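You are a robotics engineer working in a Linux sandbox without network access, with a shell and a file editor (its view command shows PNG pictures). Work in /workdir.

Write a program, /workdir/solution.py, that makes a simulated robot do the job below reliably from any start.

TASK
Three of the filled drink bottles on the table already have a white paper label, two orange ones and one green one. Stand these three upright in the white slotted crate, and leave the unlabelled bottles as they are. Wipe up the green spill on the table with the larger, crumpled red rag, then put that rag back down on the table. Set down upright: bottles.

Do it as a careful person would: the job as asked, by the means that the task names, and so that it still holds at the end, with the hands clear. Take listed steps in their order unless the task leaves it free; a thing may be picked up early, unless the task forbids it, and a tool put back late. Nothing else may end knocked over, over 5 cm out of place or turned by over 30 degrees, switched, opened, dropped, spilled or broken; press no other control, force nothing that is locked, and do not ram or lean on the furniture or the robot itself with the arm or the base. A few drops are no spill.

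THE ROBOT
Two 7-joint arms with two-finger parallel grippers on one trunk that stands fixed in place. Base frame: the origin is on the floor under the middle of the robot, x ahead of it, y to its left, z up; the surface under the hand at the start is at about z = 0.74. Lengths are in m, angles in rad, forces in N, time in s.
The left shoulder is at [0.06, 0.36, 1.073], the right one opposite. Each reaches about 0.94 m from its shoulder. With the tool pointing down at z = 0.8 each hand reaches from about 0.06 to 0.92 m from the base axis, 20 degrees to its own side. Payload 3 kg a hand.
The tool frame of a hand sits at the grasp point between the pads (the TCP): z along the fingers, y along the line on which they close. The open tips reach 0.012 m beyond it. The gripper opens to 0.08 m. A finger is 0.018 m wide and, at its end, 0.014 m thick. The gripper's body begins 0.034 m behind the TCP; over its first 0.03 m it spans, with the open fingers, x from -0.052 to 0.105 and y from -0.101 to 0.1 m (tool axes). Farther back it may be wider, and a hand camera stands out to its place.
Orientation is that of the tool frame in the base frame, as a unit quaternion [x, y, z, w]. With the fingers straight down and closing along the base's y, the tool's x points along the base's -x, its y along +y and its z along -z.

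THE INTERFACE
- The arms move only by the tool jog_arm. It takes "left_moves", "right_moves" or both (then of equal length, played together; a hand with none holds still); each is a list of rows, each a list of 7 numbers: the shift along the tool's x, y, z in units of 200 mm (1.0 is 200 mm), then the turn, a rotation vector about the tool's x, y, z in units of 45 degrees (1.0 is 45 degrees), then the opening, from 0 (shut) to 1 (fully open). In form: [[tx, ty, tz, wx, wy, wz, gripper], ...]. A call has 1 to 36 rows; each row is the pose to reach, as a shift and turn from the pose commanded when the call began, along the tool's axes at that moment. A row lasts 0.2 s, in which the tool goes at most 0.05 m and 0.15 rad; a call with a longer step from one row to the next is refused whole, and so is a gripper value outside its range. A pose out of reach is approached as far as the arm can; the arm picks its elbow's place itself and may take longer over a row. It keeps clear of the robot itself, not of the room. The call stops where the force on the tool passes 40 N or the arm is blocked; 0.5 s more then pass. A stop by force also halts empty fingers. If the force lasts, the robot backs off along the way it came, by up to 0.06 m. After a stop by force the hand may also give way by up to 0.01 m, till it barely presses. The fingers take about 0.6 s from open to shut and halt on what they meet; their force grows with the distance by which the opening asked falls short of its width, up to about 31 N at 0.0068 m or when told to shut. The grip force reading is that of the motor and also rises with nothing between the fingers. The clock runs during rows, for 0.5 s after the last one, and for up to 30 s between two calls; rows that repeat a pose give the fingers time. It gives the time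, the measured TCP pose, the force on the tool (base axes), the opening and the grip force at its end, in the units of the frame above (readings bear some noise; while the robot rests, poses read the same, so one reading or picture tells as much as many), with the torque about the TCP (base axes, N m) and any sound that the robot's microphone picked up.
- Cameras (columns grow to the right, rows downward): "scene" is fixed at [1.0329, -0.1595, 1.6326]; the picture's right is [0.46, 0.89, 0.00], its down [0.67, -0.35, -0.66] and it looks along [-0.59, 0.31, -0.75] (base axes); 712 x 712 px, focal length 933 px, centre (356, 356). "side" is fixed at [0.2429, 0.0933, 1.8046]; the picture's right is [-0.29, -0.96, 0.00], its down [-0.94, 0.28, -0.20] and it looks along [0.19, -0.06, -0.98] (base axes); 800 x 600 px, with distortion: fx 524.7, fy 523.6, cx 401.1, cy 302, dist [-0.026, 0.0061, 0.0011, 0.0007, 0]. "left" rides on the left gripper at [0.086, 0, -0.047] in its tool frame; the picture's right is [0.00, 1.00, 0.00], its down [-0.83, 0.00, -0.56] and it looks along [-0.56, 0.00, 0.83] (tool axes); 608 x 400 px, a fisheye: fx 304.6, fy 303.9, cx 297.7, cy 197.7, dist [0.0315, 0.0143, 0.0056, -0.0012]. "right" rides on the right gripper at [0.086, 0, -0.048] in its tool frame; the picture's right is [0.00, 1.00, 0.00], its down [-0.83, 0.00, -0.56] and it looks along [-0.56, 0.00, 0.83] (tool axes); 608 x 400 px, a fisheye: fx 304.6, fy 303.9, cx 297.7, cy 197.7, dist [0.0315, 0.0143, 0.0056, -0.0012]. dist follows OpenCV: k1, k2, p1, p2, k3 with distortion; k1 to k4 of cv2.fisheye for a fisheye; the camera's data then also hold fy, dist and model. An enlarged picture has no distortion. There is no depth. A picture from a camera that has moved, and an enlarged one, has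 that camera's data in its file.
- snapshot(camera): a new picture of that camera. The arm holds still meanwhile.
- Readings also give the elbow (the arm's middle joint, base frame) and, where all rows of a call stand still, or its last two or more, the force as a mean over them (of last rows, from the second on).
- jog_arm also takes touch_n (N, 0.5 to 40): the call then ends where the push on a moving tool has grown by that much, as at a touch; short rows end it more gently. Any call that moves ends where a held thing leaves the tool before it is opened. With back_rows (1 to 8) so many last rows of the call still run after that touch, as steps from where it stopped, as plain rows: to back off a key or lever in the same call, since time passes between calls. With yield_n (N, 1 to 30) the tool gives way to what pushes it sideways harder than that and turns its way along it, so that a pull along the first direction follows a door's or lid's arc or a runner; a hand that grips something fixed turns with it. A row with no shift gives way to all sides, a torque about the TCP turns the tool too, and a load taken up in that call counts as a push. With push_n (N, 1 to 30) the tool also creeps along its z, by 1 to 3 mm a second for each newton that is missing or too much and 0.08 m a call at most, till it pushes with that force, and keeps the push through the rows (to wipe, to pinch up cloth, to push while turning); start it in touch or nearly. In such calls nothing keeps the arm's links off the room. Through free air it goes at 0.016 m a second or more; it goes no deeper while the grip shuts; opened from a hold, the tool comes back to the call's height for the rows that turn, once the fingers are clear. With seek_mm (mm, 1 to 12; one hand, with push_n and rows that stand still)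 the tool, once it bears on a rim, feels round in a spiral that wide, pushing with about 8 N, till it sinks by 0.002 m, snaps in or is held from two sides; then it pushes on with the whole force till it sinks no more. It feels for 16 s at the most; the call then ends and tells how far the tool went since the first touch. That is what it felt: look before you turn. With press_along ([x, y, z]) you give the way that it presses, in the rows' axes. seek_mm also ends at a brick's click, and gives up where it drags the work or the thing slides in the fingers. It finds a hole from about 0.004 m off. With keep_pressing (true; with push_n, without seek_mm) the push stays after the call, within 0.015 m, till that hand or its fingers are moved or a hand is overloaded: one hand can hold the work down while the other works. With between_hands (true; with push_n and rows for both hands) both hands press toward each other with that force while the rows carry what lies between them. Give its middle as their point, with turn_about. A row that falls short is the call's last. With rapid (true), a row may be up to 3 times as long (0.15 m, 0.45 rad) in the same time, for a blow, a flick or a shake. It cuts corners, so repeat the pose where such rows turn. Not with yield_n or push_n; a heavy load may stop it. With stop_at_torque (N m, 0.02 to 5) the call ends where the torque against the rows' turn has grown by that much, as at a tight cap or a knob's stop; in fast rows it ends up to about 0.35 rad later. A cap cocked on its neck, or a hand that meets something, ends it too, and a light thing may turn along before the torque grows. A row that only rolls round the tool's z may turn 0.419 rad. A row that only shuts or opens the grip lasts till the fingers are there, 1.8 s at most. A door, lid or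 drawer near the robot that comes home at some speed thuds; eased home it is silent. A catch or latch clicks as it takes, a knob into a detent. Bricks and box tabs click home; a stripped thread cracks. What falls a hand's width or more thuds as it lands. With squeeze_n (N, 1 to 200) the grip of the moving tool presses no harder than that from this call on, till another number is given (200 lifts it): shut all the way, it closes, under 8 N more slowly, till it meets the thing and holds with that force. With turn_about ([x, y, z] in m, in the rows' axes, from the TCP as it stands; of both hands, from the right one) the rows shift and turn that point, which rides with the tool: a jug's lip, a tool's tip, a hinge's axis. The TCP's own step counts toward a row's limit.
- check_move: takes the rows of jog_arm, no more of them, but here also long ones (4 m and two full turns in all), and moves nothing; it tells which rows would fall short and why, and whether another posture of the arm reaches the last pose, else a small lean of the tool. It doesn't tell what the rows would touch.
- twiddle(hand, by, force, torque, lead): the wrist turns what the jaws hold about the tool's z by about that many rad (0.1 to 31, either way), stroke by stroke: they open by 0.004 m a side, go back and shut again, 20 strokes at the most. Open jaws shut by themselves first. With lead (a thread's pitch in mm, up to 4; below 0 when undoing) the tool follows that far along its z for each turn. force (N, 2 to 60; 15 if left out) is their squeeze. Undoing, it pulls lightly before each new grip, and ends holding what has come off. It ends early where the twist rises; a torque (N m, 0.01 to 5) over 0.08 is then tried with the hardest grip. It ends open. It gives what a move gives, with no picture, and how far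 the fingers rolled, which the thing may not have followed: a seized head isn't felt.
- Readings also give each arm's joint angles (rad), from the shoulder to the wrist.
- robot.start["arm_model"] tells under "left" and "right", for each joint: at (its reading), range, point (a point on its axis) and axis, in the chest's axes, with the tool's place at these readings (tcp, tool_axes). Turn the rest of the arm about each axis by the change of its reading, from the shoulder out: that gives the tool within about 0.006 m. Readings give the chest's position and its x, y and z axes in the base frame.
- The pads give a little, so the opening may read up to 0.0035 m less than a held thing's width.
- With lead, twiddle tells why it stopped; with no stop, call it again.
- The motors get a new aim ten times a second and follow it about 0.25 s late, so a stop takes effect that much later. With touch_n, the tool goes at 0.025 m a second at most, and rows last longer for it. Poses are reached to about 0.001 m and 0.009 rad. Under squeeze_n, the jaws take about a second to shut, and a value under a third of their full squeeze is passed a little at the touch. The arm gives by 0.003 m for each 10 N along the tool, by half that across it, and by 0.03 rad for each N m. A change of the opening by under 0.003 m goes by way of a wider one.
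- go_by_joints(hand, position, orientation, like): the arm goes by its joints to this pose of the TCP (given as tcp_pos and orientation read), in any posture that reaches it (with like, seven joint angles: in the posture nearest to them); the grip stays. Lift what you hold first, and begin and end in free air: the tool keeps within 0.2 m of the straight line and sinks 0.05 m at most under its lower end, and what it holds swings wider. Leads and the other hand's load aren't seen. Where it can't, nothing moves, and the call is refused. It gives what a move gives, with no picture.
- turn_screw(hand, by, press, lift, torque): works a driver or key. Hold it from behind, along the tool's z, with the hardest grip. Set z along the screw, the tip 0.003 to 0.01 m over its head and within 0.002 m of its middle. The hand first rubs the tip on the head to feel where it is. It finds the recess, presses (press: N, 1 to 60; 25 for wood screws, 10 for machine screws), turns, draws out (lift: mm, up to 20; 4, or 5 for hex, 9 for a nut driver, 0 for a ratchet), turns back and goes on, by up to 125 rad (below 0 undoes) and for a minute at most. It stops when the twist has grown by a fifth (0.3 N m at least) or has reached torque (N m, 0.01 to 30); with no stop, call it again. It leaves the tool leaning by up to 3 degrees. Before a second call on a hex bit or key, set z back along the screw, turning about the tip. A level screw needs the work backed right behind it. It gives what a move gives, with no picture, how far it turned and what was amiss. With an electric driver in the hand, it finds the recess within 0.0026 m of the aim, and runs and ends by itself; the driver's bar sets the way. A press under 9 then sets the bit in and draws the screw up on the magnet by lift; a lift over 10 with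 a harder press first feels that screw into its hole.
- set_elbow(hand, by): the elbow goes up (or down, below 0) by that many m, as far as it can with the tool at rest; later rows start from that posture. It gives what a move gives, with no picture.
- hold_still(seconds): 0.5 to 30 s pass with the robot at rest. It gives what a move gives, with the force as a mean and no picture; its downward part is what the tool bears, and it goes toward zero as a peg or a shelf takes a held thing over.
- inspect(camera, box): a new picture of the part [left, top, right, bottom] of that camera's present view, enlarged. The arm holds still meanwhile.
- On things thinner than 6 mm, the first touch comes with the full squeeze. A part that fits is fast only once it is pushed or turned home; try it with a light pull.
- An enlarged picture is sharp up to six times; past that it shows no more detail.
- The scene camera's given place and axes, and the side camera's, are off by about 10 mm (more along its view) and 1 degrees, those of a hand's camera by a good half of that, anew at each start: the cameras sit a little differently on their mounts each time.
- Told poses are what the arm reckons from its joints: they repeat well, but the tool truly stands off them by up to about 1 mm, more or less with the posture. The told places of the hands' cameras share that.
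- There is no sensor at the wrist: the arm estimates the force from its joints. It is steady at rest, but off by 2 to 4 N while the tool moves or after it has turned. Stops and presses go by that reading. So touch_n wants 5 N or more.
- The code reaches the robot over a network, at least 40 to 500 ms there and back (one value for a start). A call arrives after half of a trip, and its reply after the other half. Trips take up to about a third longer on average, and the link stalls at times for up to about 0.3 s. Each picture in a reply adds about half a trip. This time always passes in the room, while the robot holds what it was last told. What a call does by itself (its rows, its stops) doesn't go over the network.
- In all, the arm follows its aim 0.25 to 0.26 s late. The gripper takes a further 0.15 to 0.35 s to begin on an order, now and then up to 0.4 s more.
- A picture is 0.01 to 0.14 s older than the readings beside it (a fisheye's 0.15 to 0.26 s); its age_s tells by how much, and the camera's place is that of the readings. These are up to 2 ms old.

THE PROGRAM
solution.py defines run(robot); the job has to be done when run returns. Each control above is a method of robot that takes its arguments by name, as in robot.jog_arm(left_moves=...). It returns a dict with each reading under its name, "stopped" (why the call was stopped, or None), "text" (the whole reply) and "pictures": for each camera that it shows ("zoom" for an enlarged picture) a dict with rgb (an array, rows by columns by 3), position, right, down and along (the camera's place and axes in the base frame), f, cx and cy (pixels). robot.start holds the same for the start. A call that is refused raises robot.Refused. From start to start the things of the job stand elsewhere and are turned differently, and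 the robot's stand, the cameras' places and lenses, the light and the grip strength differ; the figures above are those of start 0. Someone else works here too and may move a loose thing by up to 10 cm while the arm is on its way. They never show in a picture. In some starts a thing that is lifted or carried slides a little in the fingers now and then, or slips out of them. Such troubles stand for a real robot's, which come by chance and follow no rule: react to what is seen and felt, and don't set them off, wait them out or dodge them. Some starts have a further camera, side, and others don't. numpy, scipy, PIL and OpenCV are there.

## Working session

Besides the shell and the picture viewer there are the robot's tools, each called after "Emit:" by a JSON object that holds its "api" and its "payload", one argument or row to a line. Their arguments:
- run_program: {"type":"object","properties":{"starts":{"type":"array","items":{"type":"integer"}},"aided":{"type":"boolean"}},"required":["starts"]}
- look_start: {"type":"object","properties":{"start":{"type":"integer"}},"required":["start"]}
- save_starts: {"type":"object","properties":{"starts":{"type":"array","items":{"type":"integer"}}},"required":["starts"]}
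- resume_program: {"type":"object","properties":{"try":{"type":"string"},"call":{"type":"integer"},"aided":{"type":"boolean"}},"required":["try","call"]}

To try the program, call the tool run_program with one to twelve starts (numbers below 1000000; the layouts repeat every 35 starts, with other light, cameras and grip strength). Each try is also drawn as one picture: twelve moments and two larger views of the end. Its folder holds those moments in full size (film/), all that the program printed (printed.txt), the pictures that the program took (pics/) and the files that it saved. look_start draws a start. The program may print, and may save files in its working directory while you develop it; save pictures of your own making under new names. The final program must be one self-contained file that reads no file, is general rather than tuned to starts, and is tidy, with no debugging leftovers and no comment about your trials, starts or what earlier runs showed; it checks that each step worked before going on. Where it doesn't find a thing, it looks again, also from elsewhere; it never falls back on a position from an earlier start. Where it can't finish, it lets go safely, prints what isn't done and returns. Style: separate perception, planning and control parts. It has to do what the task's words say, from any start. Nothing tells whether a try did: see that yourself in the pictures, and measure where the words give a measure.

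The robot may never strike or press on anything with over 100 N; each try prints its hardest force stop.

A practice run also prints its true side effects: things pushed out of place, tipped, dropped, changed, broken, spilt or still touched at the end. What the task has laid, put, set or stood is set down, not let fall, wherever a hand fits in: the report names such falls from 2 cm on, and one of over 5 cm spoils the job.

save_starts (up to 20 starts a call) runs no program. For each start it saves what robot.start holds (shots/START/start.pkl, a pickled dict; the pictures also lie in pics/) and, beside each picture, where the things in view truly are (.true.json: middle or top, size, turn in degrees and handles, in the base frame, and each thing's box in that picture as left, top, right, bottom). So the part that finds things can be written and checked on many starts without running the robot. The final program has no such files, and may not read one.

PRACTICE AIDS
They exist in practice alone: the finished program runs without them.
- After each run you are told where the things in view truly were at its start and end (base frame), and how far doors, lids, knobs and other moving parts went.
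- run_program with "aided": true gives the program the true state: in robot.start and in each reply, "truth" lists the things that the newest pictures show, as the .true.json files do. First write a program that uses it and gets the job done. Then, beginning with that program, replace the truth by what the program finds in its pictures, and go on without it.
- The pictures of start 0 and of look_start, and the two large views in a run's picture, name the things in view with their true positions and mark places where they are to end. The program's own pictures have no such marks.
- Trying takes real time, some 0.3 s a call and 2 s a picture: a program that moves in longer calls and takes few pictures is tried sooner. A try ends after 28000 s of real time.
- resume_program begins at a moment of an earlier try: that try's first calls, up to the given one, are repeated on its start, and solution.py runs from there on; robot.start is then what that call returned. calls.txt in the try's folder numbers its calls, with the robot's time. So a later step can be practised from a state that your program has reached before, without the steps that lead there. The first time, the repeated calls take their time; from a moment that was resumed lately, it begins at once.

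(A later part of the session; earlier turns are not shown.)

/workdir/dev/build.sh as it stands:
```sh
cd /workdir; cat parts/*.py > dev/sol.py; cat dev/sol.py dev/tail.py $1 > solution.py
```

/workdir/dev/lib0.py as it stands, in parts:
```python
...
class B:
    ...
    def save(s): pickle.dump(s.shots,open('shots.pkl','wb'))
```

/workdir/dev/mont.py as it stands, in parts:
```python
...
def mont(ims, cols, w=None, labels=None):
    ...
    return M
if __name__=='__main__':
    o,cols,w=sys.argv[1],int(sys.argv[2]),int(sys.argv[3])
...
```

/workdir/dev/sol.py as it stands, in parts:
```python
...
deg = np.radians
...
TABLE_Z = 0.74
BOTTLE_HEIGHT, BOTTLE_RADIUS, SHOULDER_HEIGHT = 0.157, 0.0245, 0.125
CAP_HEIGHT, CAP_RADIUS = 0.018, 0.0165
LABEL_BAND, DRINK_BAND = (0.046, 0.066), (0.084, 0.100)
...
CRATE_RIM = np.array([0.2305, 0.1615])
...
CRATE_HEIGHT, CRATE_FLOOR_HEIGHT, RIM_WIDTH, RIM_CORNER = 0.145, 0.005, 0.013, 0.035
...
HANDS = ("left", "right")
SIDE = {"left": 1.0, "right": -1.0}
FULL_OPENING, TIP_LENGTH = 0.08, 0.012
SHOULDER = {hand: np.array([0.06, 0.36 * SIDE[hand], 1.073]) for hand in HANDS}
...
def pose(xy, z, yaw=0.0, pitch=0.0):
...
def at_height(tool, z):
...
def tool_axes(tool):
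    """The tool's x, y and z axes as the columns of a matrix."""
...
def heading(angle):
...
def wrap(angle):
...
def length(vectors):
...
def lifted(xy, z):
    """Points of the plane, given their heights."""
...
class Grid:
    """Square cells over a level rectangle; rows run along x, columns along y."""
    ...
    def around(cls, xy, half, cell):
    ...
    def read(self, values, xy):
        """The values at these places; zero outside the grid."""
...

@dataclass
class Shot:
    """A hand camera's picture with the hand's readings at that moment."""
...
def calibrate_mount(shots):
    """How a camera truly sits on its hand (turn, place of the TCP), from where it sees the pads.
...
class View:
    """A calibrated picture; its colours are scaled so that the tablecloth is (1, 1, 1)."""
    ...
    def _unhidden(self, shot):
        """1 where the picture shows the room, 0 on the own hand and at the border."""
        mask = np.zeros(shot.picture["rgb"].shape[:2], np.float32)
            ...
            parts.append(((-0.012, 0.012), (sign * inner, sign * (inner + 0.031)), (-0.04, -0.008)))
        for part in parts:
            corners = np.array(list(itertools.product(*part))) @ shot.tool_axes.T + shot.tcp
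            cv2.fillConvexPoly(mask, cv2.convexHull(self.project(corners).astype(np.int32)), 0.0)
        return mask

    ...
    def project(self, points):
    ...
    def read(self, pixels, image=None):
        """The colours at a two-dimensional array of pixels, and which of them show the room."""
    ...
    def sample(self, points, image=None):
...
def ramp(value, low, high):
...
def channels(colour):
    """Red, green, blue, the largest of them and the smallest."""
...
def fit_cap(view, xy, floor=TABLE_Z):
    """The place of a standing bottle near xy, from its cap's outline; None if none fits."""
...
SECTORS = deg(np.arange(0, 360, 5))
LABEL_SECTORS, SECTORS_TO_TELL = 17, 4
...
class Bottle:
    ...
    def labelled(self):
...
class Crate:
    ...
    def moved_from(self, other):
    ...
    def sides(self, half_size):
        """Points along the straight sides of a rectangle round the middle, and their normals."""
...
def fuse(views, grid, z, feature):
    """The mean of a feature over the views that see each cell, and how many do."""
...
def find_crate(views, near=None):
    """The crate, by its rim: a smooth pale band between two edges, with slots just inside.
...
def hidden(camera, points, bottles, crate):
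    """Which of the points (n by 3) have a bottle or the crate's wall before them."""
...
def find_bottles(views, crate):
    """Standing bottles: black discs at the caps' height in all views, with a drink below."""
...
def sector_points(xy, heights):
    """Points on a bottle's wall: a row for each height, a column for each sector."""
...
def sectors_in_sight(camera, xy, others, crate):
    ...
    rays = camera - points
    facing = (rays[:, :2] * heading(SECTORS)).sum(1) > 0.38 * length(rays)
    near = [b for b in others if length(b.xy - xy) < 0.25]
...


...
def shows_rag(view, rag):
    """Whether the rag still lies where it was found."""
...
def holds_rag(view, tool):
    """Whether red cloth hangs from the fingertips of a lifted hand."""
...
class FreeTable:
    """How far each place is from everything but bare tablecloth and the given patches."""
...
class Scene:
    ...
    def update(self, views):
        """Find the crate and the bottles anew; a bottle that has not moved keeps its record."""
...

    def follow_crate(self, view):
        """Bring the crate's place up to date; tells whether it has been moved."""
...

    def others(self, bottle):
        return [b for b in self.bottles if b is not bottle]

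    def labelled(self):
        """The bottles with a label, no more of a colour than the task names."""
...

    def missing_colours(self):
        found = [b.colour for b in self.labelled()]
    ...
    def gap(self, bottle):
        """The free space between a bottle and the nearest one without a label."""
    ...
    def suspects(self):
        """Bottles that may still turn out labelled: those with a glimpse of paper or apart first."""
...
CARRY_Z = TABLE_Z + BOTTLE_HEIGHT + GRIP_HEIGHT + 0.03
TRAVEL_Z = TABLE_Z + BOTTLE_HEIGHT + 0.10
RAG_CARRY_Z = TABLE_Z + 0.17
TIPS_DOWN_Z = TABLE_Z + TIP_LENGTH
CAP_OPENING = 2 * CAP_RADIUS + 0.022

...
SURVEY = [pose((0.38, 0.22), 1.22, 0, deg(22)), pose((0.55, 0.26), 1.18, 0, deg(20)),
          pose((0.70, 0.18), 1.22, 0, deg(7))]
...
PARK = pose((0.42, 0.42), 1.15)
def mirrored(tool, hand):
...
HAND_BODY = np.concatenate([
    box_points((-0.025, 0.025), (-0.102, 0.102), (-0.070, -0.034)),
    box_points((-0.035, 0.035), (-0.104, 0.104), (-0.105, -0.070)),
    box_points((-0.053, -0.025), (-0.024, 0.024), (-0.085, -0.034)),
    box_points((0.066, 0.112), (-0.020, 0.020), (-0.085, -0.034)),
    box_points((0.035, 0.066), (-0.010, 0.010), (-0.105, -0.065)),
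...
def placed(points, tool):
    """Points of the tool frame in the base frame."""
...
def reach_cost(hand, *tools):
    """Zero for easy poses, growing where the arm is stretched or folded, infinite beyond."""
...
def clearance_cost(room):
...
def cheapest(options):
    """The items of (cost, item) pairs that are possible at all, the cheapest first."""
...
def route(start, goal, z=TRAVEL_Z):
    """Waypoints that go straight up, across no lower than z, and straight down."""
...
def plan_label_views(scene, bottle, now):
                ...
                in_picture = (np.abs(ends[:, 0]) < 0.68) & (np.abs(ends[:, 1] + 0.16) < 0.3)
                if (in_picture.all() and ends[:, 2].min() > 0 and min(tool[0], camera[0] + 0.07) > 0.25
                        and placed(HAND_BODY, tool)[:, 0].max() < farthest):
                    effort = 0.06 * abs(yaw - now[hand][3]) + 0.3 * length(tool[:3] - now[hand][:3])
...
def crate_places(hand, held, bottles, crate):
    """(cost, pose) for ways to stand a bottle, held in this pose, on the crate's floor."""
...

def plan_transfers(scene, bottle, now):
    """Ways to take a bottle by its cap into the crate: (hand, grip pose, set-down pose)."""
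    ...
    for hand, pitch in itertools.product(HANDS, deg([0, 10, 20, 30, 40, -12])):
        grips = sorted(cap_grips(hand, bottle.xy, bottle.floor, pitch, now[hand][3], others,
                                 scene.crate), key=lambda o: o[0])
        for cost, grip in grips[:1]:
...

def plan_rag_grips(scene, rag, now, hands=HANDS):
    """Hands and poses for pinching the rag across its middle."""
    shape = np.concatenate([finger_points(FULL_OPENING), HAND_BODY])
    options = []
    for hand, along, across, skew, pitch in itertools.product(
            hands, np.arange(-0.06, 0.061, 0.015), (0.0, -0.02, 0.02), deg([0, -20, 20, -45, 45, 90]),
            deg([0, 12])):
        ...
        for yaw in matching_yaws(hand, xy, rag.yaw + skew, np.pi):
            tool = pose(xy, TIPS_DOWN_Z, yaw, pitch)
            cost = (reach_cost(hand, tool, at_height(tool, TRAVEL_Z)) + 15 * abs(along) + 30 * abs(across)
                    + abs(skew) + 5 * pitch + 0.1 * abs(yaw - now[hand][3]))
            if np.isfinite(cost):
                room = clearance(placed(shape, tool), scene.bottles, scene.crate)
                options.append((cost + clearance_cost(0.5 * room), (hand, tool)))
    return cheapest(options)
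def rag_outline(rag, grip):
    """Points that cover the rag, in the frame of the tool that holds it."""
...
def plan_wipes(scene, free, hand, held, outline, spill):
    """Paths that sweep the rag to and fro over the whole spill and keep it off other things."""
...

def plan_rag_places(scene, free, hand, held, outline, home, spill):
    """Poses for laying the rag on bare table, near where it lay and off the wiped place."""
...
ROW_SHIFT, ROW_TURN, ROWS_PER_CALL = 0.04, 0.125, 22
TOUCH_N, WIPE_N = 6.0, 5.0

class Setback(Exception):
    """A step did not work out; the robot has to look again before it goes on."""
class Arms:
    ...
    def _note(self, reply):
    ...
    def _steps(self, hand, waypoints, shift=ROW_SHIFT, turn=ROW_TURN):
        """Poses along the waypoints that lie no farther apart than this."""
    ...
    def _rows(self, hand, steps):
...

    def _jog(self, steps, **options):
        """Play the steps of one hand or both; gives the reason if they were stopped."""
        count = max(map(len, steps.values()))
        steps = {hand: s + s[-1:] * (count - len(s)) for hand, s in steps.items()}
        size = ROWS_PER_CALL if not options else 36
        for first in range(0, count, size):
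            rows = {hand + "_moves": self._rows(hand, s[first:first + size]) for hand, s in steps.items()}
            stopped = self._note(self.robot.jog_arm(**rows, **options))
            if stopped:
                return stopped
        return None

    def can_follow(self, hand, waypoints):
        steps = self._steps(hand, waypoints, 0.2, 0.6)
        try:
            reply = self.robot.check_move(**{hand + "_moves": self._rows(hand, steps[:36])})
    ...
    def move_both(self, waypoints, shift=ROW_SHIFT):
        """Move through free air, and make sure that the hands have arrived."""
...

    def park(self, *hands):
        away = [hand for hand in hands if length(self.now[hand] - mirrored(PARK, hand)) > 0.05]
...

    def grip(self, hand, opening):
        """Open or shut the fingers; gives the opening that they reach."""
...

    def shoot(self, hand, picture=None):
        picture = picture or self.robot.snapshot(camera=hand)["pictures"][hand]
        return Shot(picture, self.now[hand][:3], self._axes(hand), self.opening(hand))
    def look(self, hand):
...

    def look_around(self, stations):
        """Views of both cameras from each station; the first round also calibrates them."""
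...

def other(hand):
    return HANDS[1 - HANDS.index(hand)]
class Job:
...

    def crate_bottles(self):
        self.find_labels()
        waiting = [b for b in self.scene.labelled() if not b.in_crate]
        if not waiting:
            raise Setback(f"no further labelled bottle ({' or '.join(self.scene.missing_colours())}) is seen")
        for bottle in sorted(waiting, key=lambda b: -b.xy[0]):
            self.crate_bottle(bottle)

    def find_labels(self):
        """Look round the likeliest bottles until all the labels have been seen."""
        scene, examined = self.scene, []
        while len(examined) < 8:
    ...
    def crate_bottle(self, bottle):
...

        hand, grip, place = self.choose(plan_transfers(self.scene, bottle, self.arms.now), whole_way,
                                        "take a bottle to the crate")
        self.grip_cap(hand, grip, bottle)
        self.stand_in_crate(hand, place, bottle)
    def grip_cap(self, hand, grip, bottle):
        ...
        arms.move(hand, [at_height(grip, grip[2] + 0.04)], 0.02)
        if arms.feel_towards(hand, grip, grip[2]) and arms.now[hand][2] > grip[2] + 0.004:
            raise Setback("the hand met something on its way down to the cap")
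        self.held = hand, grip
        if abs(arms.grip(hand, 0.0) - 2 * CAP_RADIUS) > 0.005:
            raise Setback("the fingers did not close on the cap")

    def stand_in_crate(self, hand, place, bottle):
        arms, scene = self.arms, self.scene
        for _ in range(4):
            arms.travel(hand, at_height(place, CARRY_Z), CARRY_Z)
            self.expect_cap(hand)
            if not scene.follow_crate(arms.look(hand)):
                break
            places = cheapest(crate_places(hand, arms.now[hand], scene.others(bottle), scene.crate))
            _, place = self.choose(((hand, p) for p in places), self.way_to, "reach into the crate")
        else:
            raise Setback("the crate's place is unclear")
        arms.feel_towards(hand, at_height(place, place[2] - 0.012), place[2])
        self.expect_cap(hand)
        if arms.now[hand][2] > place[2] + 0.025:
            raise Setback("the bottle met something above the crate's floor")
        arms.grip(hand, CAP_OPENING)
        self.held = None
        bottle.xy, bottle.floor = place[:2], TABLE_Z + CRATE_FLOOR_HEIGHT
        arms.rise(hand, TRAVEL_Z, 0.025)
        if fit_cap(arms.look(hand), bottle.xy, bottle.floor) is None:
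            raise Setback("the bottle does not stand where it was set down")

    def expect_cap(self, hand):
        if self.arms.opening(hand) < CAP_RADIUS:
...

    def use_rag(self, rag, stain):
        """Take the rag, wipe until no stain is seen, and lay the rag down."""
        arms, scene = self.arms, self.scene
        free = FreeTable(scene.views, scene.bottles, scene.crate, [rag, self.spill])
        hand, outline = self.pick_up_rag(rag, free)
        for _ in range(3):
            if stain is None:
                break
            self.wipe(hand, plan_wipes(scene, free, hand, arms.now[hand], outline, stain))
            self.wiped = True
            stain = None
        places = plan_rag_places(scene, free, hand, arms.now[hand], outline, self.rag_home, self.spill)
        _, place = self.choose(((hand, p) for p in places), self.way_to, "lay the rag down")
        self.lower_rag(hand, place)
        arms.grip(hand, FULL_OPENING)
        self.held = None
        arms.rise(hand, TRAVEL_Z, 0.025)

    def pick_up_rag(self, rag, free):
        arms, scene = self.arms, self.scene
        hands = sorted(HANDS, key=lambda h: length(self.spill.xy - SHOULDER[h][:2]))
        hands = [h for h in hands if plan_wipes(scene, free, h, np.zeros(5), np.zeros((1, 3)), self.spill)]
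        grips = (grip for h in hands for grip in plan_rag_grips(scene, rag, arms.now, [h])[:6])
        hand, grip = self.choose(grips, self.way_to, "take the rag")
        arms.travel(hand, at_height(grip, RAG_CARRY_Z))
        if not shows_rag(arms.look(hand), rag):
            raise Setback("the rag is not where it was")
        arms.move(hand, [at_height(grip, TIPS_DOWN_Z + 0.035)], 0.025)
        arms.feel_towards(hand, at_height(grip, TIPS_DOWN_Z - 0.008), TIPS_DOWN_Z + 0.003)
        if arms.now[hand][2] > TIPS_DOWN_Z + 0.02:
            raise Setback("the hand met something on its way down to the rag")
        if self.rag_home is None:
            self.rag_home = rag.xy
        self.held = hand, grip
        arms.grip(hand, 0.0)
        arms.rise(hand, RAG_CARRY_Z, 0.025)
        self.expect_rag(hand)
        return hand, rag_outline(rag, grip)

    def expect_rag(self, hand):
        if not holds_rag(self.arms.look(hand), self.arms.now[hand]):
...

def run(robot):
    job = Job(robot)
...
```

```bash
cd /workdir && cat > dev/ud.py <<'EOF'
import sys,json,glob,pickle,time,cv2,numpy as np
sys.path.insert(0,'dev')
import sol
from sol import *
from mont import mont
def truth(s):
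    T={}
    for f in glob.glob(f'shots/{s%35}/pics/*.true.json'):
        J=json.load(open(f)); J=J if isinstance(J,list) else J.get('things',J)
        for t in J:
            if t['name'] in('labelled bottle','white crate'): T[(t['name'],tuple(t.get('centre',t.get('top'))))]=t
    c=[t for t in T.values() if t['name']=='white crate'][0]
    return Crate(np.array(c['top'][:2]),0.0),[(np.array(t['centre'][:2]),deg(t['yaw']-90)) for t in T.values() if t['name']!='white crate']
def shot(c,p,st): return Shot(p,np.array(st[c+'_tcp_pos']),Rotation.from_quat(st[c+'_orientation']).as_matrix(),st[c+'_opening'])
def loadrun(d):
    S=[x for x in pickle.load(open(d+'/shots.pkl','rb')) if x[1] in HANDS]
    first=[x for x in S if x[0] in('look_around','start','near','far')][:6]
    M={h:calibrate_mount([shot(c,p,st) for tag,c,p,st,tr in first if c==h]) for h in HANDS}
    return int(d.split('start')[1]),[(tag,c,shot(c,p,st),M[c]) for tag,c,p,st,tr in S]
def dirs(pat): return sorted(d[:-10] for d in glob.glob('runs/'+pat+'_start*/shots.pkl'))
def pmap(f,xs):
    import multiprocessing as mp
    cv2.setNumThreads(1)
    with mp.Pool(min(8,mp.cpu_count())) as p: return p.map(f,xs,1)
EOF
cat > dev/t_lab.py <<'EOF'
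from ud import *
def one(d):
    s,L=loadrun(d); C,B=truth(s)
    n=[i for i,l in enumerate(L) if l[0] in('grip_cap','hover')][0]
    V=[View(l[2],l[3]) for l in L[:n+1]]
    crate=find_crate(V[:6]); bottles=find_bottles(V[:6],crate); out=[]
    for b in bottles:
        t=min(B,key=lambda t:length(t[0]-b.xy)); lab=length(t[0]-b.xy)<.02
        for vi,v in enumerate(V):
            pts=sector_points(b.xy,[LABEL_BAND[0]-0.004])[0]; rays=v.position-pts; D=length(rays)
            fac=(rays[:,:2]*heading(SECTORS)).sum(1)/D
            oth=[o for o in bottles if o is not b]
            ok=(fac>0.12)&(D<0.72)&~hidden(v.position,pts,oth,crate)&v.sample(sector_points(b.xy,LABEL_BAND+DRINK_BAND))[1].all(0)
            if ok.sum()<2: continue
            xy=fit_cap(v,b.xy)
            if xy is None or length(xy-b.xy)>.018: continue
            def sl(band):
                *_,most,least=channels(v.sample(sector_points(xy,np.linspace(*band,9)))[0].mean(0)); return 1-least/np.maximum(most,1e-3),most
            (band,light),(drink,_)=sl(LABEL_BAND),sl(DRINK_BAND)
            paper=(band<0.2)&(band<0.42*drink)&(drink>0.22)&(light>0.45); bare=(band>0.25)&(band>0.6*drink)
            off=np.abs(wrap(SECTORS-t[1])) if lab else np.full(72,9.)
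            for k in np.nonzero(ok)[0]: out.append([s,bottles.index(b),vi,k,off[k],fac[k],D[k],paper[k],bare[k]])
    return out
if __name__=='__main__':
    A=np.array(sum(pmap(one,dirs('00[5678]')),[])); np.save('out/lab.npy',A)
    for dl,dh in((0,.3),(.3,.4),(.4,.5),(.5,.6),(.6,.72)):
        print('D',dl,dh)
        for fl,fh in((.12,.18),(.18,.24),(.24,.3),(.3,.38),(.38,.5),(.5,1)):
            m=(A[:,6]>=dl)&(A[:,6]<dh)&(A[:,5]>=fl)&(A[:,5]<fh)
            P=m&(A[:,4]<deg(40)); N=m&(A[:,4]>deg(60))&(A[:,4]<8); U=m&(A[:,4]>8)
            print('  f %.2f  label n=%4d paper %.2f bare %.2f | bare side n=%4d paper %.3f bare %.2f | unl n=%4d paper %.3f'%(fl,P.sum(),A[P,7].mean(),A[P,8].mean(),N.sum(),A[N,7].mean(),A[N,8].mean(),U.sum(),A[U,7].mean()))
EOF
sh dev/build.sh; nproc; time python3 dev/t_lab.py 2>&1 | grep -v Warn | grep -v "ret =\|print("
```

```text
2
D 0 0.3
  f 0.12  label n=  35 paper 0.51 bare 0.00 | bare side n= 154 paper 0.006 bare 0.32 | unl n= 127 paper 0.000
  f 0.18  label n=  66 paper 0.94 bare 0.00 | bare side n= 129 paper 0.000 bare 0.68 | unl n=  82 paper 0.000
  f 0.24  label n=  24 paper 0.92 bare 0.00 | bare side n=  94 paper 0.000 bare 0.87 | unl n=  70 paper 0.014
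  f 0.30  label n=   3 paper 0.33 bare 0.00 | bare side n=  16 paper 0.000 bare 1.00 | unl n=  48 paper 0.000
  f 0.38  label n=   7 paper 1.00 bare 0.00 | bare side n=  22 paper 0.000 bare 1.00 | unl n=  42 paper 0.000
  f 0.50  label n=   0 paper nan bare nan | bare side n=  10 paper 0.000 bare 1.00 | unl n=  24 paper 0.000
D 0.3 0.4
  f 0.12  label n=  52 paper 0.19 bare 0.00 | bare side n= 128 paper 0.016 bare 0.15 | unl n= 173 paper 0.006
  f 0.18  label n=  60 paper 0.58 bare 0.00 | bare side n= 141 paper 0.014 bare 0.57 | unl n= 195 paper 0.000
  f 0.24  label n=  83 paper 0.89 bare 0.00 | bare side n= 151 paper 0.000 bare 0.93 | unl n= 183 paper 0.000
  f 0.30  label n= 130 paper 0.90 bare 0.00 | bare side n= 188 paper 0.000 bare 0.99 | unl n= 220 paper 0.000
  f 0.38  label n= 197 paper 0.89 bare 0.00 | bare side n= 290 paper 0.000 bare 0.99 | unl n= 290 paper 0.000
  f 0.50  label n=  97 paper 1.00 bare 0.00 | bare side n= 263 paper 0.000 bare 0.99 | unl n= 383 paper 0.000
D 0.4 0.5
  f 0.12  label n=  36 paper 0.25 bare 0.00 | bare side n= 109 paper 0.000 bare 0.35 | unl n=  55 paper 0.036
  f 0.18  label n=  50 paper 0.64 bare 0.00 | bare side n=  82 paper 0.000 bare 0.52 | unl n=  58 paper 0.000
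  f 0.24  label n=  12 paper 0.92 bare 0.00 | bare side n=  67 paper 0.000 bare 0.90 | unl n=  54 paper 0.000
  f 0.30  label n=  15 paper 0.93 bare 0.00 | bare side n=  74 paper 0.000 bare 1.00 | unl n=  87 paper 0.000
  f 0.38  label n=  20 paper 1.00 bare 0.00 | bare side n=  79 paper 0.000 bare 1.00 | unl n= 157 paper 0.000
  f 0.50  label n=  34 paper 0.97 bare 0.00 | bare side n= 166 paper 0.000 bare 1.00 | unl n= 862 paper 0.000
D 0.5 0.6
  f 0.12  label n= 148 paper 0.30 bare 0.00 | bare side n= 520 paper 0.000 bare 0.20 | unl n= 687 paper 0.007
  f 0.18  label n= 143 paper 0.69 bare 0.00 | bare side n= 473 paper 0.000 bare 0.57 | unl n= 785 paper 0.005
  f 0.24  label n= 161 paper 0.94 bare 0.00 | bare side n= 495 paper 0.000 bare 0.89 | unl n= 959 paper 0.000
  f 0.30  label n= 216 paper 1.00 bare 0.00 | bare side n= 522 paper 0.000 bare 0.98 | unl n=1717 paper 0.000
  f 0.38  label n= 194 paper 1.00 bare 0.00 | bare side n= 593 paper 0.000 bare 1.00 | unl n=1921 paper 0.000
  f 0.50  label n= 120 paper 0.99 bare 0.00 | bare side n= 229 paper 0.000 bare 1.00 | unl n=1298 paper 0.000
D 0.6 0.72
  f 0.12  label n=  32 paper 0.38 bare 0.03 | bare side n= 107 paper 0.019 bare 0.19 | unl n= 364 paper 0.000
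  f 0.18  label n=  34 paper 0.71 bare 0.03 | bare side n= 108 paper 0.000 bare 0.45 | unl n= 393 paper 0.000
  f 0.24  label n=  42 paper 0.95 bare 0.02 | bare side n=  93 paper 0.000 bare 0.84 | unl n= 412 paper 0.000
  f 0.30  label n=  59 paper 0.95 bare 0.03 | bare side n= 146 paper 0.000 bare 0.97 | unl n= 614 paper 0.003
  f 0.38  label n= 106 paper 0.96 bare 0.00 | bare side n= 243 paper 0.000 bare 0.99 | unl n=1098 paper 0.001
  f 0.50  label n= 247 paper 0.99 bare 0.00 | bare side n= 463 paper 0.000 bare 1.00 | unl n=3190 paper 0.000
real	0m43.476s
user	1m22.608s
sys	0m3.478s
```

```bash
cd /workdir && python3 - <<'EOF'
import numpy as np
from scipy import ndimage
from collections import Counter,defaultdict
A=np.load('out/lab.npy')
for th in(.18,.22,.26,.38):
    B=A[A[:,5]>th]; R=defaultdict(lambda:np.zeros(72,bool)); lab={}
    for r in B: R[tuple(r[:3])][int(r[3])]=r[7]; lab[tuple(r[:2])]=r[4]<8
    best=defaultdict(int); sv=defaultdict(int)
    for k,p in R.items():
        n=np.bincount(ndimage.label(np.tile(p,2))[0])[1:].max(initial=0); best[k[:2]]=max(best[k[:2]],n)
        if k[2]<6: sv[k[:2]]=max(sv[k[:2]],n)
    print(th,'unl',sorted(Counter(int(v) for k,v in best.items() if not lab[k]).items()),'lab survey>=4',sum(sv[k]>=4 for k in lab if lab[k]),'of',sum(lab.values()),'115:',[int(v) for k,v in best.items() if k[0]==115 and lab[k]])
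print(A[(A[:,4]<.7)&(A[:,8]>0)][:,:7].round(2))
EOF
cat > dev/t_cr.py <<'EOF'
from ud import *
def sidescores(view,crate):
    grid=Grid.around(crate.xy,0.42,0.003)
    (cosine,sine,strength,pale),count=fuse([view],grid,TABLE_Z+CRATE_HEIGHT-0.004,crate_features)
    known=(count>0).astype(np.float32)
    maps=[cv2.GaussianBlur(m,(0,0),0.7) for m in (cosine,sine,known*(pale-0.6-strength),known*(strength-0.3))]
    def per(c,off):
        o,n=c.sides(CRATE_RIM+off); i=c.sides(CRATE_RIM+off-RIM_WIDTH)[0]
        sc=sum(grid.read(maps[0],p)*np.cos(2*n)+grid.read(maps[1],p)*np.sin(2*n) for p in(o,i))+grid.read(maps[2],c.sides(CRATE_RIM+off-RIM_WIDTH/2)[0])+grid.read(maps[3],c.sides(CRATE_RIM+off-2*RIM_WIDTH)[0])
        k=grid.read(known,o)*grid.read(known,c.sides(CRATE_RIM+off-2*RIM_WIDTH)[0])>.9
        return (sc*k).reshape(4,50).sum(1)/np.maximum(k.reshape(4,50).sum(1),1),k.reshape(4,50).sum(1)
    def f(c):
        R=[per(c,o) for o in np.arange(-.012,.0121,.002)]
        return np.where(per(c,0)[1]>=15,np.max([r[0] for r in R],0),np.nan)
    return f
def one(d):
    s,L=loadrun(d); C,B=truth(s); out=[]
    for i,l in enumerate(L[:40]):
        if l[0] in('stand_in_crate',) and l[2].opening<.04:
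            v=View(l[2],l[3]); t=l[2].tcp
            ring=np.concatenate([lifted(t[:2]+0.029*heading(np.arange(12)*.524),z) for z in(t[2]+.016,t[2]-.07,t[2]-.148)])
            cv2.fillConvexPoly(v.clear,cv2.convexHull(v.project(ring).astype(np.int32)),0.0)
            f=sidescores(v,C)
            sh=[np.nanmin(np.append(f(Crate(C.xy+r*heading(a),0.)),9)) for r in(.035,.06,.1) for a in np.arange(8)*np.pi/4+.2]
            out.append('%d %d %s | moved: max %.2f n>0.7: %d'%(s,i,f(C).round(2),max(sh),sum(x>.7 for x in sh)))
    return out
if __name__=='__main__': print('\n'.join(sum(pmap(one,dirs('00[78]')),[])))
EOF
python3 dev/t_cr.py
```

```text
0.18 unl [(0, 349), (1, 1), (2, 4)] lab survey>=4 64 of 90 115: [18, 9, 17]
0.22 unl [(0, 343), (1, 2), (2, 2)] lab survey>=4 61 of 90 115: [18, 8, 16]
0.26 unl [(0, 336), (1, 1), (2, 2)] lab survey>=4 56 of 90 115: [17, 7, 16]
0.38 unl [(0, 312), (2, 1)] lab survey>=4 38 of 88 115: [14, 3, 13]
[[ 61.     2.     3.    55.     0.65   0.15   0.68]
 [115.     4.     3.    64.     0.68   0.32   0.69]
 [115.     4.     3.    65.     0.59   0.26   0.69]
 [115.     4.     3.    66.     0.51   0.2    0.69]
 [115.    14.     1.    61.     0.66   0.32   0.69]]
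70 9 [ nan  nan 1.26 1.41] | moved: max 1.36 n>0.7: 6
70 12 [1.41  nan 1.85 1.59] | moved: max 1.24 n>0.7: 1
70 15 [1.3   nan  nan 1.34] | moved: max 1.20 n>0.7: 4
75 8 [1.73  nan 1.57 1.53] | moved: max 0.89 n>0.7: 3
75 11 [1.96  nan 1.65  nan] | moved: max 1.61 n>0.7: 3
75 14 [1.57  nan 1.8   nan] | moved: max 1.01 n>0.7: 3
77 12 [1.2   nan 1.34 1.56] | moved: max 1.36 n>0.7: 3
77 15 [1.21  nan 1.93 1.49] | moved: max 1.44 n>0.7: 3
77 18 [ nan  nan 1.78 1.53] | moved: max 1.56 n>0.7: 7
81 8 [1.62 0.8   nan  nan] | moved: max 1.30 n>0.7: 2
81 11 [1.29  nan 1.92 1.55] | moved: max 1.50 n>0.7: 4
81 14 [ nan 1.43  nan 1.37] | moved: max 1.19 n>0.7: 4
106 10 [1.62  nan 1.61  nan] | moved: max 1.60 n>0.7: 5
106 13 [1.29  nan 1.8  1.57] | moved: max 1.41 n>0.7: 3
106 16 [ nan  nan 1.6  1.56] | moved: max 1.52 n>0.7: 5
107 10 [1.49  nan 1.78  nan] | moved: max 0.80 n>0.7: 3
107 13 [nan nan 1.6 nan] | moved: max 1.59 n>0.7: 5
107 14 [ nan  nan 1.65  nan] | moved: max 1.64 n>0.7: 5
107 17 [1.68  nan 1.77  nan] | moved: max 0.91 n>0.7: 2
108 10 [ nan 1.49 1.44 1.46] | moved: max 1.05 n>0.7: 4
108 13 [1.54 0.55  nan 1.52] | moved: max 1.16 n>0.7: 3
108 16 [1.51  nan 1.55 1.4 ] | moved: max 1.33 n>0.7: 1
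109 8 [ nan  nan 1.6  1.55] | moved: max 1.55 n>0.7: 7
109 11 [1.63  nan  nan 1.54] | moved: max 1.19 n>0.7: 4
109 14 [1.4   nan 1.66 1.46] | moved: max 1.14 n>0.7: 3
115 13 [1.54  nan 1.37 1.55] | moved: max 0.61 n>0.7: 0
115 16 [1.82  nan 1.74 1.71] | moved: max 1.58 n>0.7: 3
118 8 [ nan 1.21  nan  nan] | moved: max 1.18 n>0.7: 2
118 11 [1.79 0.58  nan 1.47] | moved: max 0.79 n>0.7: 1
118 14 [1.48 1.83 1.73 1.65] | moved: max 0.74 n>0.7: 1
120 8 [1.71  nan 1.43 1.29] | moved: max 1.52 n>0.7: 6
120 11 [1.72  nan 1.93 1.41] | moved: max 1.47 n>0.7: 3
120 14 [ nan  nan 1.73 1.42] | moved: max 1.45 n>0.7: 5
121 9 [1.76  nan 1.36 1.47] | moved: max 1.22 n>0.7: 4
121 12 [1.38  nan 1.7  1.74] | moved: max 1.53 n>0.7: 2
121 15 [ nan  nan 1.52 1.51] | moved: max 1.49 n>0.7: 6
121 23 [ nan  nan 1.58 1.54] | moved: max 1.53 n>0.7: 7
121 37 [ nan  nan 1.5  1.55] | moved: max 1.51 n>0.7: 6
131 11 [1.45  nan 1.56 1.78] | moved: max 0.89 n>0.7: 3
131 14 [1.78  nan 1.77 1.64] | moved: max 1.43 n>0.7: 3
131 17 [ nan  nan 1.62 1.57] | moved: max 1.59 n>0.7: 4
134 11 [ nan 1.81 1.26 1.48] | moved: max 1.13 n>0.7: 7
134 14 [1.68  nan  nan 1.72] | moved: max 1.02 n>0.7: 5
134 17 [ nan  nan 1.55 1.51] | moved: max 1.50 n>0.7: 6
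134 25 [ nan 2.07 1.63 1.77] | moved: max 1.07 n>0.7: 3
135 11 [ nan  nan 1.75  nan] | moved: max 1.16 n>0.7: 2
135 14 [1.47  nan 1.44 1.53] | moved: max 1.28 n>0.7: 3
135 24 [1.62  nan 1.53 1.62] | moved: max 0.83 n>0.7: 3
138 10 [1.44  nan 1.63 1.53] | moved: max 1.42 n>0.7: 5
138 13 [1.37  nan 1.8  1.53] | moved: max 1.44 n>0.7: 2
138 16 [ nan 1.22 1.83 1.56] | moved: max 1.43 n>0.7: 4
```

```bash
cd /workdir && cp -r parts parts_v1 && python3 - <<'EOF'
import re
def sub(f,a,b,n=1):
    s=open('parts/'+f).read(); assert s.count(a)>=1,(f,a); assert n!=1 or s.count(a)==1,(f,a,s.count(a)); open('parts/'+f,'w').write(s.replace(a,b))
def between(f,a,b,new):
    s=open('parts/'+f).read(); i=s.index(a); j=s.index(b,i); open('parts/'+f,'w').write(s[:i]+new+s[j:])
open('dev/ed.py','w').write('''def sub(f,a,b,n=1):
    s=open('parts/'+f).read(); assert s.count(a)>=1,(f,a); assert n!=1 or s.count(a)==1,(f,a,s.count(a)); open('parts/'+f,'w').write(s.replace(a,b))
def between(f,a,b,new):
    s=open('parts/'+f).read(); assert s.count(a)==1,(f,a,s.count(a)); i=s.index(a); j=s.index(b,i+1) if b else len(s); open('parts/'+f,'w').write(s[:i]+new+s[j:])
''')
sub('d_more.py','> 0.38 * length(rays)','> 0.22 * length(rays)')
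# held bottle mask
sub('b_view.py','''        """1 where the picture shows the room, 0 on the own hand and at the border."""''','''        """1 where the picture shows the room; 0 on the hand, a bottle in it and the border."""''')
sub('b_view.py','''        for part in parts:
            corners = np.array(list(itertools.product(*part))) @ shot.tool_axes.T + shot.tcp
            cv2''','''        solids = [np.array(list(itertools.product(*part))) @ shot.tool_axes.T for part in parts]
        if fits_cap(shot.opening):
            ring = 1.2 * BOTTLE_RADIUS * heading(deg(np.arange(0, 360, 30)))
            solids.append(np.concatenate([lifted(ring, z) for z in (CAP_HEIGHT, -BOTTLE_HEIGHT)]))
        for solid in solids:
            corners = solid + shot.tcp
            cv2''')
sub('b_view.py','''@dataclass
class Shot:''','''def fits_cap(opening):
    """Whether shut fingers that stand this far apart have a cap between them."""
    return abs(opening - 2 * CAP_RADIUS) < 0.005


@dataclass
class Shot:''')
between('d_more.py','    def follow_crate(','    def others(','''    def crate_seems_moved(self, view):
        return find_crate([view], self.crate).moved_from(self.crate)

''')
s=open('parts/d_more.py').read().rstrip('\n')+'''

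    def only_candidate(self):
        """The one free-standing bottle whose hidden side can bear the missing label, if any."""
        bottles = [b for b in self.suspects() if self.gap(b) > 0.02 and b.bare.mean() > 0.4]
        return bottles[0] if len(bottles) == 1 else None


'''
open('parts/d_more.py','w').write(s)
sub('f_plan.py','''if (in_picture.all() and ends[:, 2].min() > 0 and min(tool[0], camera[0] + 0.07) > 0.25
                        and placed(HAND_BODY, tool)[:, 0].max() < farthest):''','''if (in_picture.all() and ends[:, 2].min() > 0 and min(tool[0], camera[0] + 0.07) > 0.25
                        and SIDE[hand] * tool[1] > -0.2 and placed(HAND_BODY, tool)[:, 0].max() < farthest):''')
sub('f_plan.py','def plan_transfers(scene, bottle, now):','def plan_transfers(scene, bottle):')
sub('f_plan.py','''pitch, now[hand][3], others,
                                 scene.crate), key''','''pitch, 0.0, others, scene.crate),
                       key''')
sub('f_plan.py','def plan_rag_grips(scene, rag, now, hands=HANDS):\n    """Hands and poses for','def plan_rag_grips(scene, hand, rag):\n    """Poses for')
sub('f_plan.py','''for hand, along, across, skew, pitch in itertools.product(
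            hands, np.arange''','''for along, across, skew, pitch in itertools.product(
            np.arange''')
sub('f_plan.py','0.1 * abs(yaw - now[hand][3]))','0.1 * abs(yaw))')
sub('f_plan.py','clearance_cost(0.5 * room), (hand, tool)))','clearance_cost(0.5 * room), tool))')
sub('f_plan.py','TIPS_DOWN_Z = TABLE_Z + TIP_LENGTH\n','PINCH_Z = TABLE_Z + TIP_LENGTH + 0.001\nWIPE_Z = TABLE_Z + TIP_LENGTH + 0.006\n')
sub('f_plan.py','tool = pose(xy, TIPS_DOWN_Z, yaw, pitch)','tool = pose(xy, PINCH_Z, yaw, pitch)')
sub('f_plan.py','TIPS_DOWN_Z','WIPE_Z',0)
sub('f_plan.py','def plan_rag_places(','''def plan_close_views(hand, xy):
    """Poses from which a hand's camera has this place of the table in the open part of its view."""
    options = []
    for yaw, aside, z in itertools.product(deg([0, -30, 30, -60, 60]), (0.0, 0.1, 0.2), (0.03, 0.12)):
        tool = pose(xy + [0.0, SIDE[hand] * aside] + 0.06 * heading(yaw), TRAVEL_Z + z, yaw, deg(20))
        options.append((reach_cost(hand, tool) + 0.2 * abs(yaw) + aside + z
                        + ramp(-SIDE[hand] * tool[1], 0.0, 0.3) + ramp(tool[0], 0.35, 0.2), tool))
    return cheapest(options)


def plan_rag_places(''')
g='g_control.py'
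sub(g,'TOUCH_N, WIPE_N = 6.0, 5.0','TOUCH_N = 6.0')
sub(g,'''            if stopped:
                return stopped
        return None
''','''            if stopped:
                return stopped
            if any(length(s[:first + size][-1] - self.now[hand]) > 0.1 for hand, s in steps.items()):
                raise Setback("an arm could not follow its path")
        return None
''')
between(g,'    def _jog(','    def can_follow(','''    def _jog(self, steps, **options):
        """Play the steps of one hand or both; gives the reason if they were stopped."""
        count = max(map(len, steps.values()))
        steps = {hand: s + s[-1:] * (count - len(s)) for hand, s in steps.items()}
        for first in range(0, count, ROWS_PER_CALL):
            if any(len(self._steps(hand, [s[first]], 0.049, 0.148)) > 1 for hand, s in steps.items()):
                raise Setback("an arm could not follow its path")
            rows = {hand + "_moves": self._rows(hand, s[first:first + ROWS_PER_CALL])
                    for hand, s in steps.items()}
            stopped = self._note(self.robot.jog_arm(**rows, **options))
            if stopped:
                return stopped
        return None

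''')
between(g,'    def park(','    def grip(','''    def park(self, hand):
        if length(self.now[hand] - mirrored(PARK, hand)) > 0.05:
            self.travel(hand, mirrored(PARK, hand))

    def feel_towards(self, hand, goal, expected_z=-np.inf, shift=0.005):
        """Move slowly until something is touched or the goal is reached.

        The force reading drifts, so a touch above the expected height counts only if it repeats.
        """
        last_touch = np.full(3, np.inf)
        for _ in range(8):
            touched = self._jog({hand: self._steps(hand, [goal], shift)}, touch_n=TOUCH_N)
            here = self.now[hand][:3]
            if not touched or here[2] < expected_z + 0.003 or length(here - last_touch) < 0.004:
                return
            last_touch = here

''')
between(g,'    def look_around(','def other(','''    def look_around(self, stations, laden=None):
        """Views of both cameras from each station; the first round also calibrates them.

        A laden hand keeps its pitch. A hand that has been at work goes ahead of the other.
        """
        def goal(hand, station):
            return np.append(mirrored(station, hand)[:4], self.now[hand][4] if hand == laden else station[4])

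        if self.now["left"][0] + self.now["right"][0] > stations[0][0] + stations[-1][0]:
            stations = stations[::-1]
        for hand in sorted(HANDS, key=lambda hand: SIDE[hand] * self.now[hand][1]):
            if SIDE[hand] * self.now[hand][1] < 0.1 or abs(self.now[hand][3]) > deg(45):
                self.travel(hand, goal(hand, stations[0]))
        shots = {hand: [] for hand in HANDS}
        for station in stations:
            self.move_both({hand: route(self.now[hand], goal(hand, station)) for hand in HANDS})
            for hand in HANDS:
                shots[hand].append(self.shoot(hand))
        self.mounts = self.mounts or {hand: calibrate_mount(shots[hand]) for hand in HANDS}
        return [View(shot, self.mounts[hand]) for hand in HANDS for shot in shots[hand]]


''')
sub(g,'''    def shoot(self, hand, picture=None):
        picture = picture or self''','''    def shoot(self, hand):
        picture = self''')
between(g,'    def crate_bottles(','    def find_labels(','''    def crate_bottles(self):
        self.find_labels()
        if not self.scene.waiting():
            bottle = self.scene.only_candidate()
            if bottle is None:
                raise Setback("no further bottle with a label is to be seen")
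            bottle.paper = SECTORS_TO_TELL
        while self.scene.waiting():
            self.crate_bottle(self.scene.waiting()[0])

''')
sub('d_more.py','''    def missing_colours(''','''    def waiting(self):
        """The labelled bottles that are not yet in the crate, the farthest first."""
        return sorted((b for b in self.labelled() if not b.in_crate), key=lambda b: -b.xy[0])

    def missing_colours(''')
sub(g,'plan_transfers(self.scene, bottle, self.arms.now)','plan_transfers(self.scene, bottle)')
sub(g,'''        if arms.feel_towards(hand, grip, grip[2]) and arms.now[hand][2] > grip[2] + 0.004:''','''        arms.feel_towards(hand, grip, grip[2])
        if arms.now[hand][2] > grip[2] + 0.004:''')
sub(g,'''if abs(arms.grip(hand, 0.0) - 2 * CAP_RADIUS) > 0.005:''','''if not fits_cap(arms.grip(hand, 0.0)):''')
between(g,'    def stand_in_crate(','    def expect_cap(','''    def stand_in_crate(self, hand, place, bottle):
        arms, scene = self.arms, self.scene
        scene.bottles.remove(bottle)
        arms.travel(hand, at_height(place, CARRY_Z), CARRY_Z)
        self.expect_cap(hand)
        if scene.crate_seems_moved(arms.look(hand)):
            scene.update(arms.look_around(SURVEY[:2], laden=hand))
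            places = cheapest(crate_places(hand, arms.now[hand], scene.bottles, scene.crate))
            _, place = self.choose(((hand, p) for p in places), self.way_to, "reach into the crate")
            arms.travel(hand, at_height(place, CARRY_Z), CARRY_Z)
        arms.feel_towards(hand, at_height(place, place[2] - 0.012), place[2])
        self.expect_cap(hand)
        if arms.now[hand][2] > place[2] + 0.025:
            raise Setback("the bottle met something above the crate's floor")
        arms.grip(hand, CAP_OPENING)
        self.held = None
        bottle.xy, bottle.floor = place[:2], TABLE_Z + CRATE_FLOOR_HEIGHT
        scene.bottles.append(bottle)
        arms.rise(hand, TRAVEL_Z, 0.025)
        if fit_cap(arms.look(hand), bottle.xy, bottle.floor) is None:
            raise Setback("the bottle does not stand where it was set down")

''')
between(g,'    def use_rag(','def run(','''    def use_rag(self, rag, stain):
        """Take the rag, wipe until no stain is seen, and lay the rag down."""
        arms, scene = self.arms, self.scene
        free = FreeTable(scene.views, scene.bottles, scene.crate, [rag, self.spill])
        hand, outline = self.pick_up_rag(rag, free)
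        for _ in range(3):
            if stain is not None:
                self.wipe(hand, plan_wipes(scene, free, hand, self.held[1], outline, stain))
                stain = self.stain([self.look_closely(other(hand), self.spill.xy)])
        places = plan_rag_places(scene, free, hand, self.held[1], outline, self.rag_home, self.spill)
        _, place = self.choose(((hand, p) for p in places), self.way_to, "lay the rag down")
        self.lower_rag(hand, place)
        arms.grip(hand, FULL_OPENING)
        self.held = None
        arms.rise(hand, TRAVEL_Z, 0.025)

    def look_closely(self, hand, xy):
        _, tool = self.choose(((hand, p) for p in plan_close_views(hand, xy)), self.way_to, "take a look")
        self.arms.travel(hand, tool)
        return self.arms.look(hand)

    def pick_up_rag(self, rag, free):
        arms, scene = self.arms, self.scene
        hands = sorted(HANDS, key=lambda h: length(self.spill.xy - SHOULDER[h][:2]))
        hands = [h for h in hands if plan_wipes(scene, free, h, np.zeros(5), np.zeros((1, 3)), self.spill)]
        grips = ((h, grip) for h in hands for grip in plan_rag_grips(scene, h, rag)[:6])
        hand, grip = self.choose(grips, self.way_to, "take the rag")
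        arms.travel(hand, at_height(grip, RAG_CARRY_Z))
        if not shows_rag(arms.look(hand), rag):
            raise Setback("the rag is not where it was")
        self.ease_down(hand, grip)
        if self.rag_home is None:
            self.rag_home = rag.xy
        self.held = hand, grip
        arms.grip(hand, 0.0)
        arms.rise(hand, RAG_CARRY_Z, 0.025)
        self.expect_rag(hand)
        return hand, rag_outline(rag, grip)

    def ease_down(self, hand, tool):
        """Lower the hand to the table, the last part slowly and only till it bears on the cloth."""
        self.arms.move(hand, [at_height(tool, tool[2] + 0.025)], 0.025)
        self.arms.feel_towards(hand, tool, tool[2] + 0.004, 0.002)
        if self.arms.now[hand][2] > tool[2] + 0.02:
            raise Setback("the hand met something on its way down to the table")

    def expect_rag(self, hand):
        if not holds_rag(self.arms.look(hand), self.arms.now[hand]):
            raise Setback("the rag is not in the fingers")

    def lower_rag(self, hand, tool):
        self.arms.travel(hand, at_height(tool, RAG_CARRY_Z))
        self.expect_rag(hand)
        self.ease_down(hand, tool)

    def wipe(self, hand, paths):
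        _, path = self.choose(((hand, p) for p in paths),
                              lambda _, path: self.way_to(hand, path[0]) + path[1:], "wipe the spill")
        self.lower_rag(hand, path[0])
        self.arms.move(hand, [at_height(tool, self.arms.now[hand][2]) for tool in path[1:]], 0.014)
        self.wiped = True
        self.arms.rise(hand, RAG_CARRY_Z, 0.03)
        self.expect_rag(hand)


''')
EOF
cat > dev/sp.py <<'EOF'
from ud import *
def one(d):
    s,L=loadrun(d); C,B=truth(s); xy=C.xy+[0.347-0.766,-0.16-0.222]; g=Grid.around(xy,0.11,0.0012); ims=[]
    A=[l for l in L if l[0]=='look_around']
    for part in (A[:6],A[-6:]):
        l=min(part,key=lambda l:length(l[2].tcp[:2]-xy)); v=View(l[2],l[3])
        ims.append(np.clip(v.sample(lifted(g.xy,TABLE_Z))[0]*190,0,255).astype(np.uint8)[...,::-1])
    return s,np.vstack(ims)
if __name__=='__main__':
    R=pmap(one,dirs(sys.argv[1])); cv2.imwrite('out/m1.png',mont([r[1] for r in R],8 if len(R)>12 else 6,None,[r[0] for r in R]))
EOF
cat > dev/sum.sh <<'EOF'
for d in runs/$1_*; do echo "== $d $(grep -c 'snap.*look_around' $d/printed.txt) survey pics, $(grep -c 'snap.*examine' $d/printed.txt) examine, $(grep -c 'snap.*look_closely' $d/printed.txt) close"; grep -v '^#' $d/printed.txt | sed 's/  */ /g' | cut -c1-170 | uniq -c | grep -v '^ *[0-9]* *$'; done
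EOF
sh dev/build.sh; python3 -m pyflakes dev/sol.py 2>&1 | head; python3 dev/sp.py '00[78]'
```

```text
python3.13: No module named pyflakes
```

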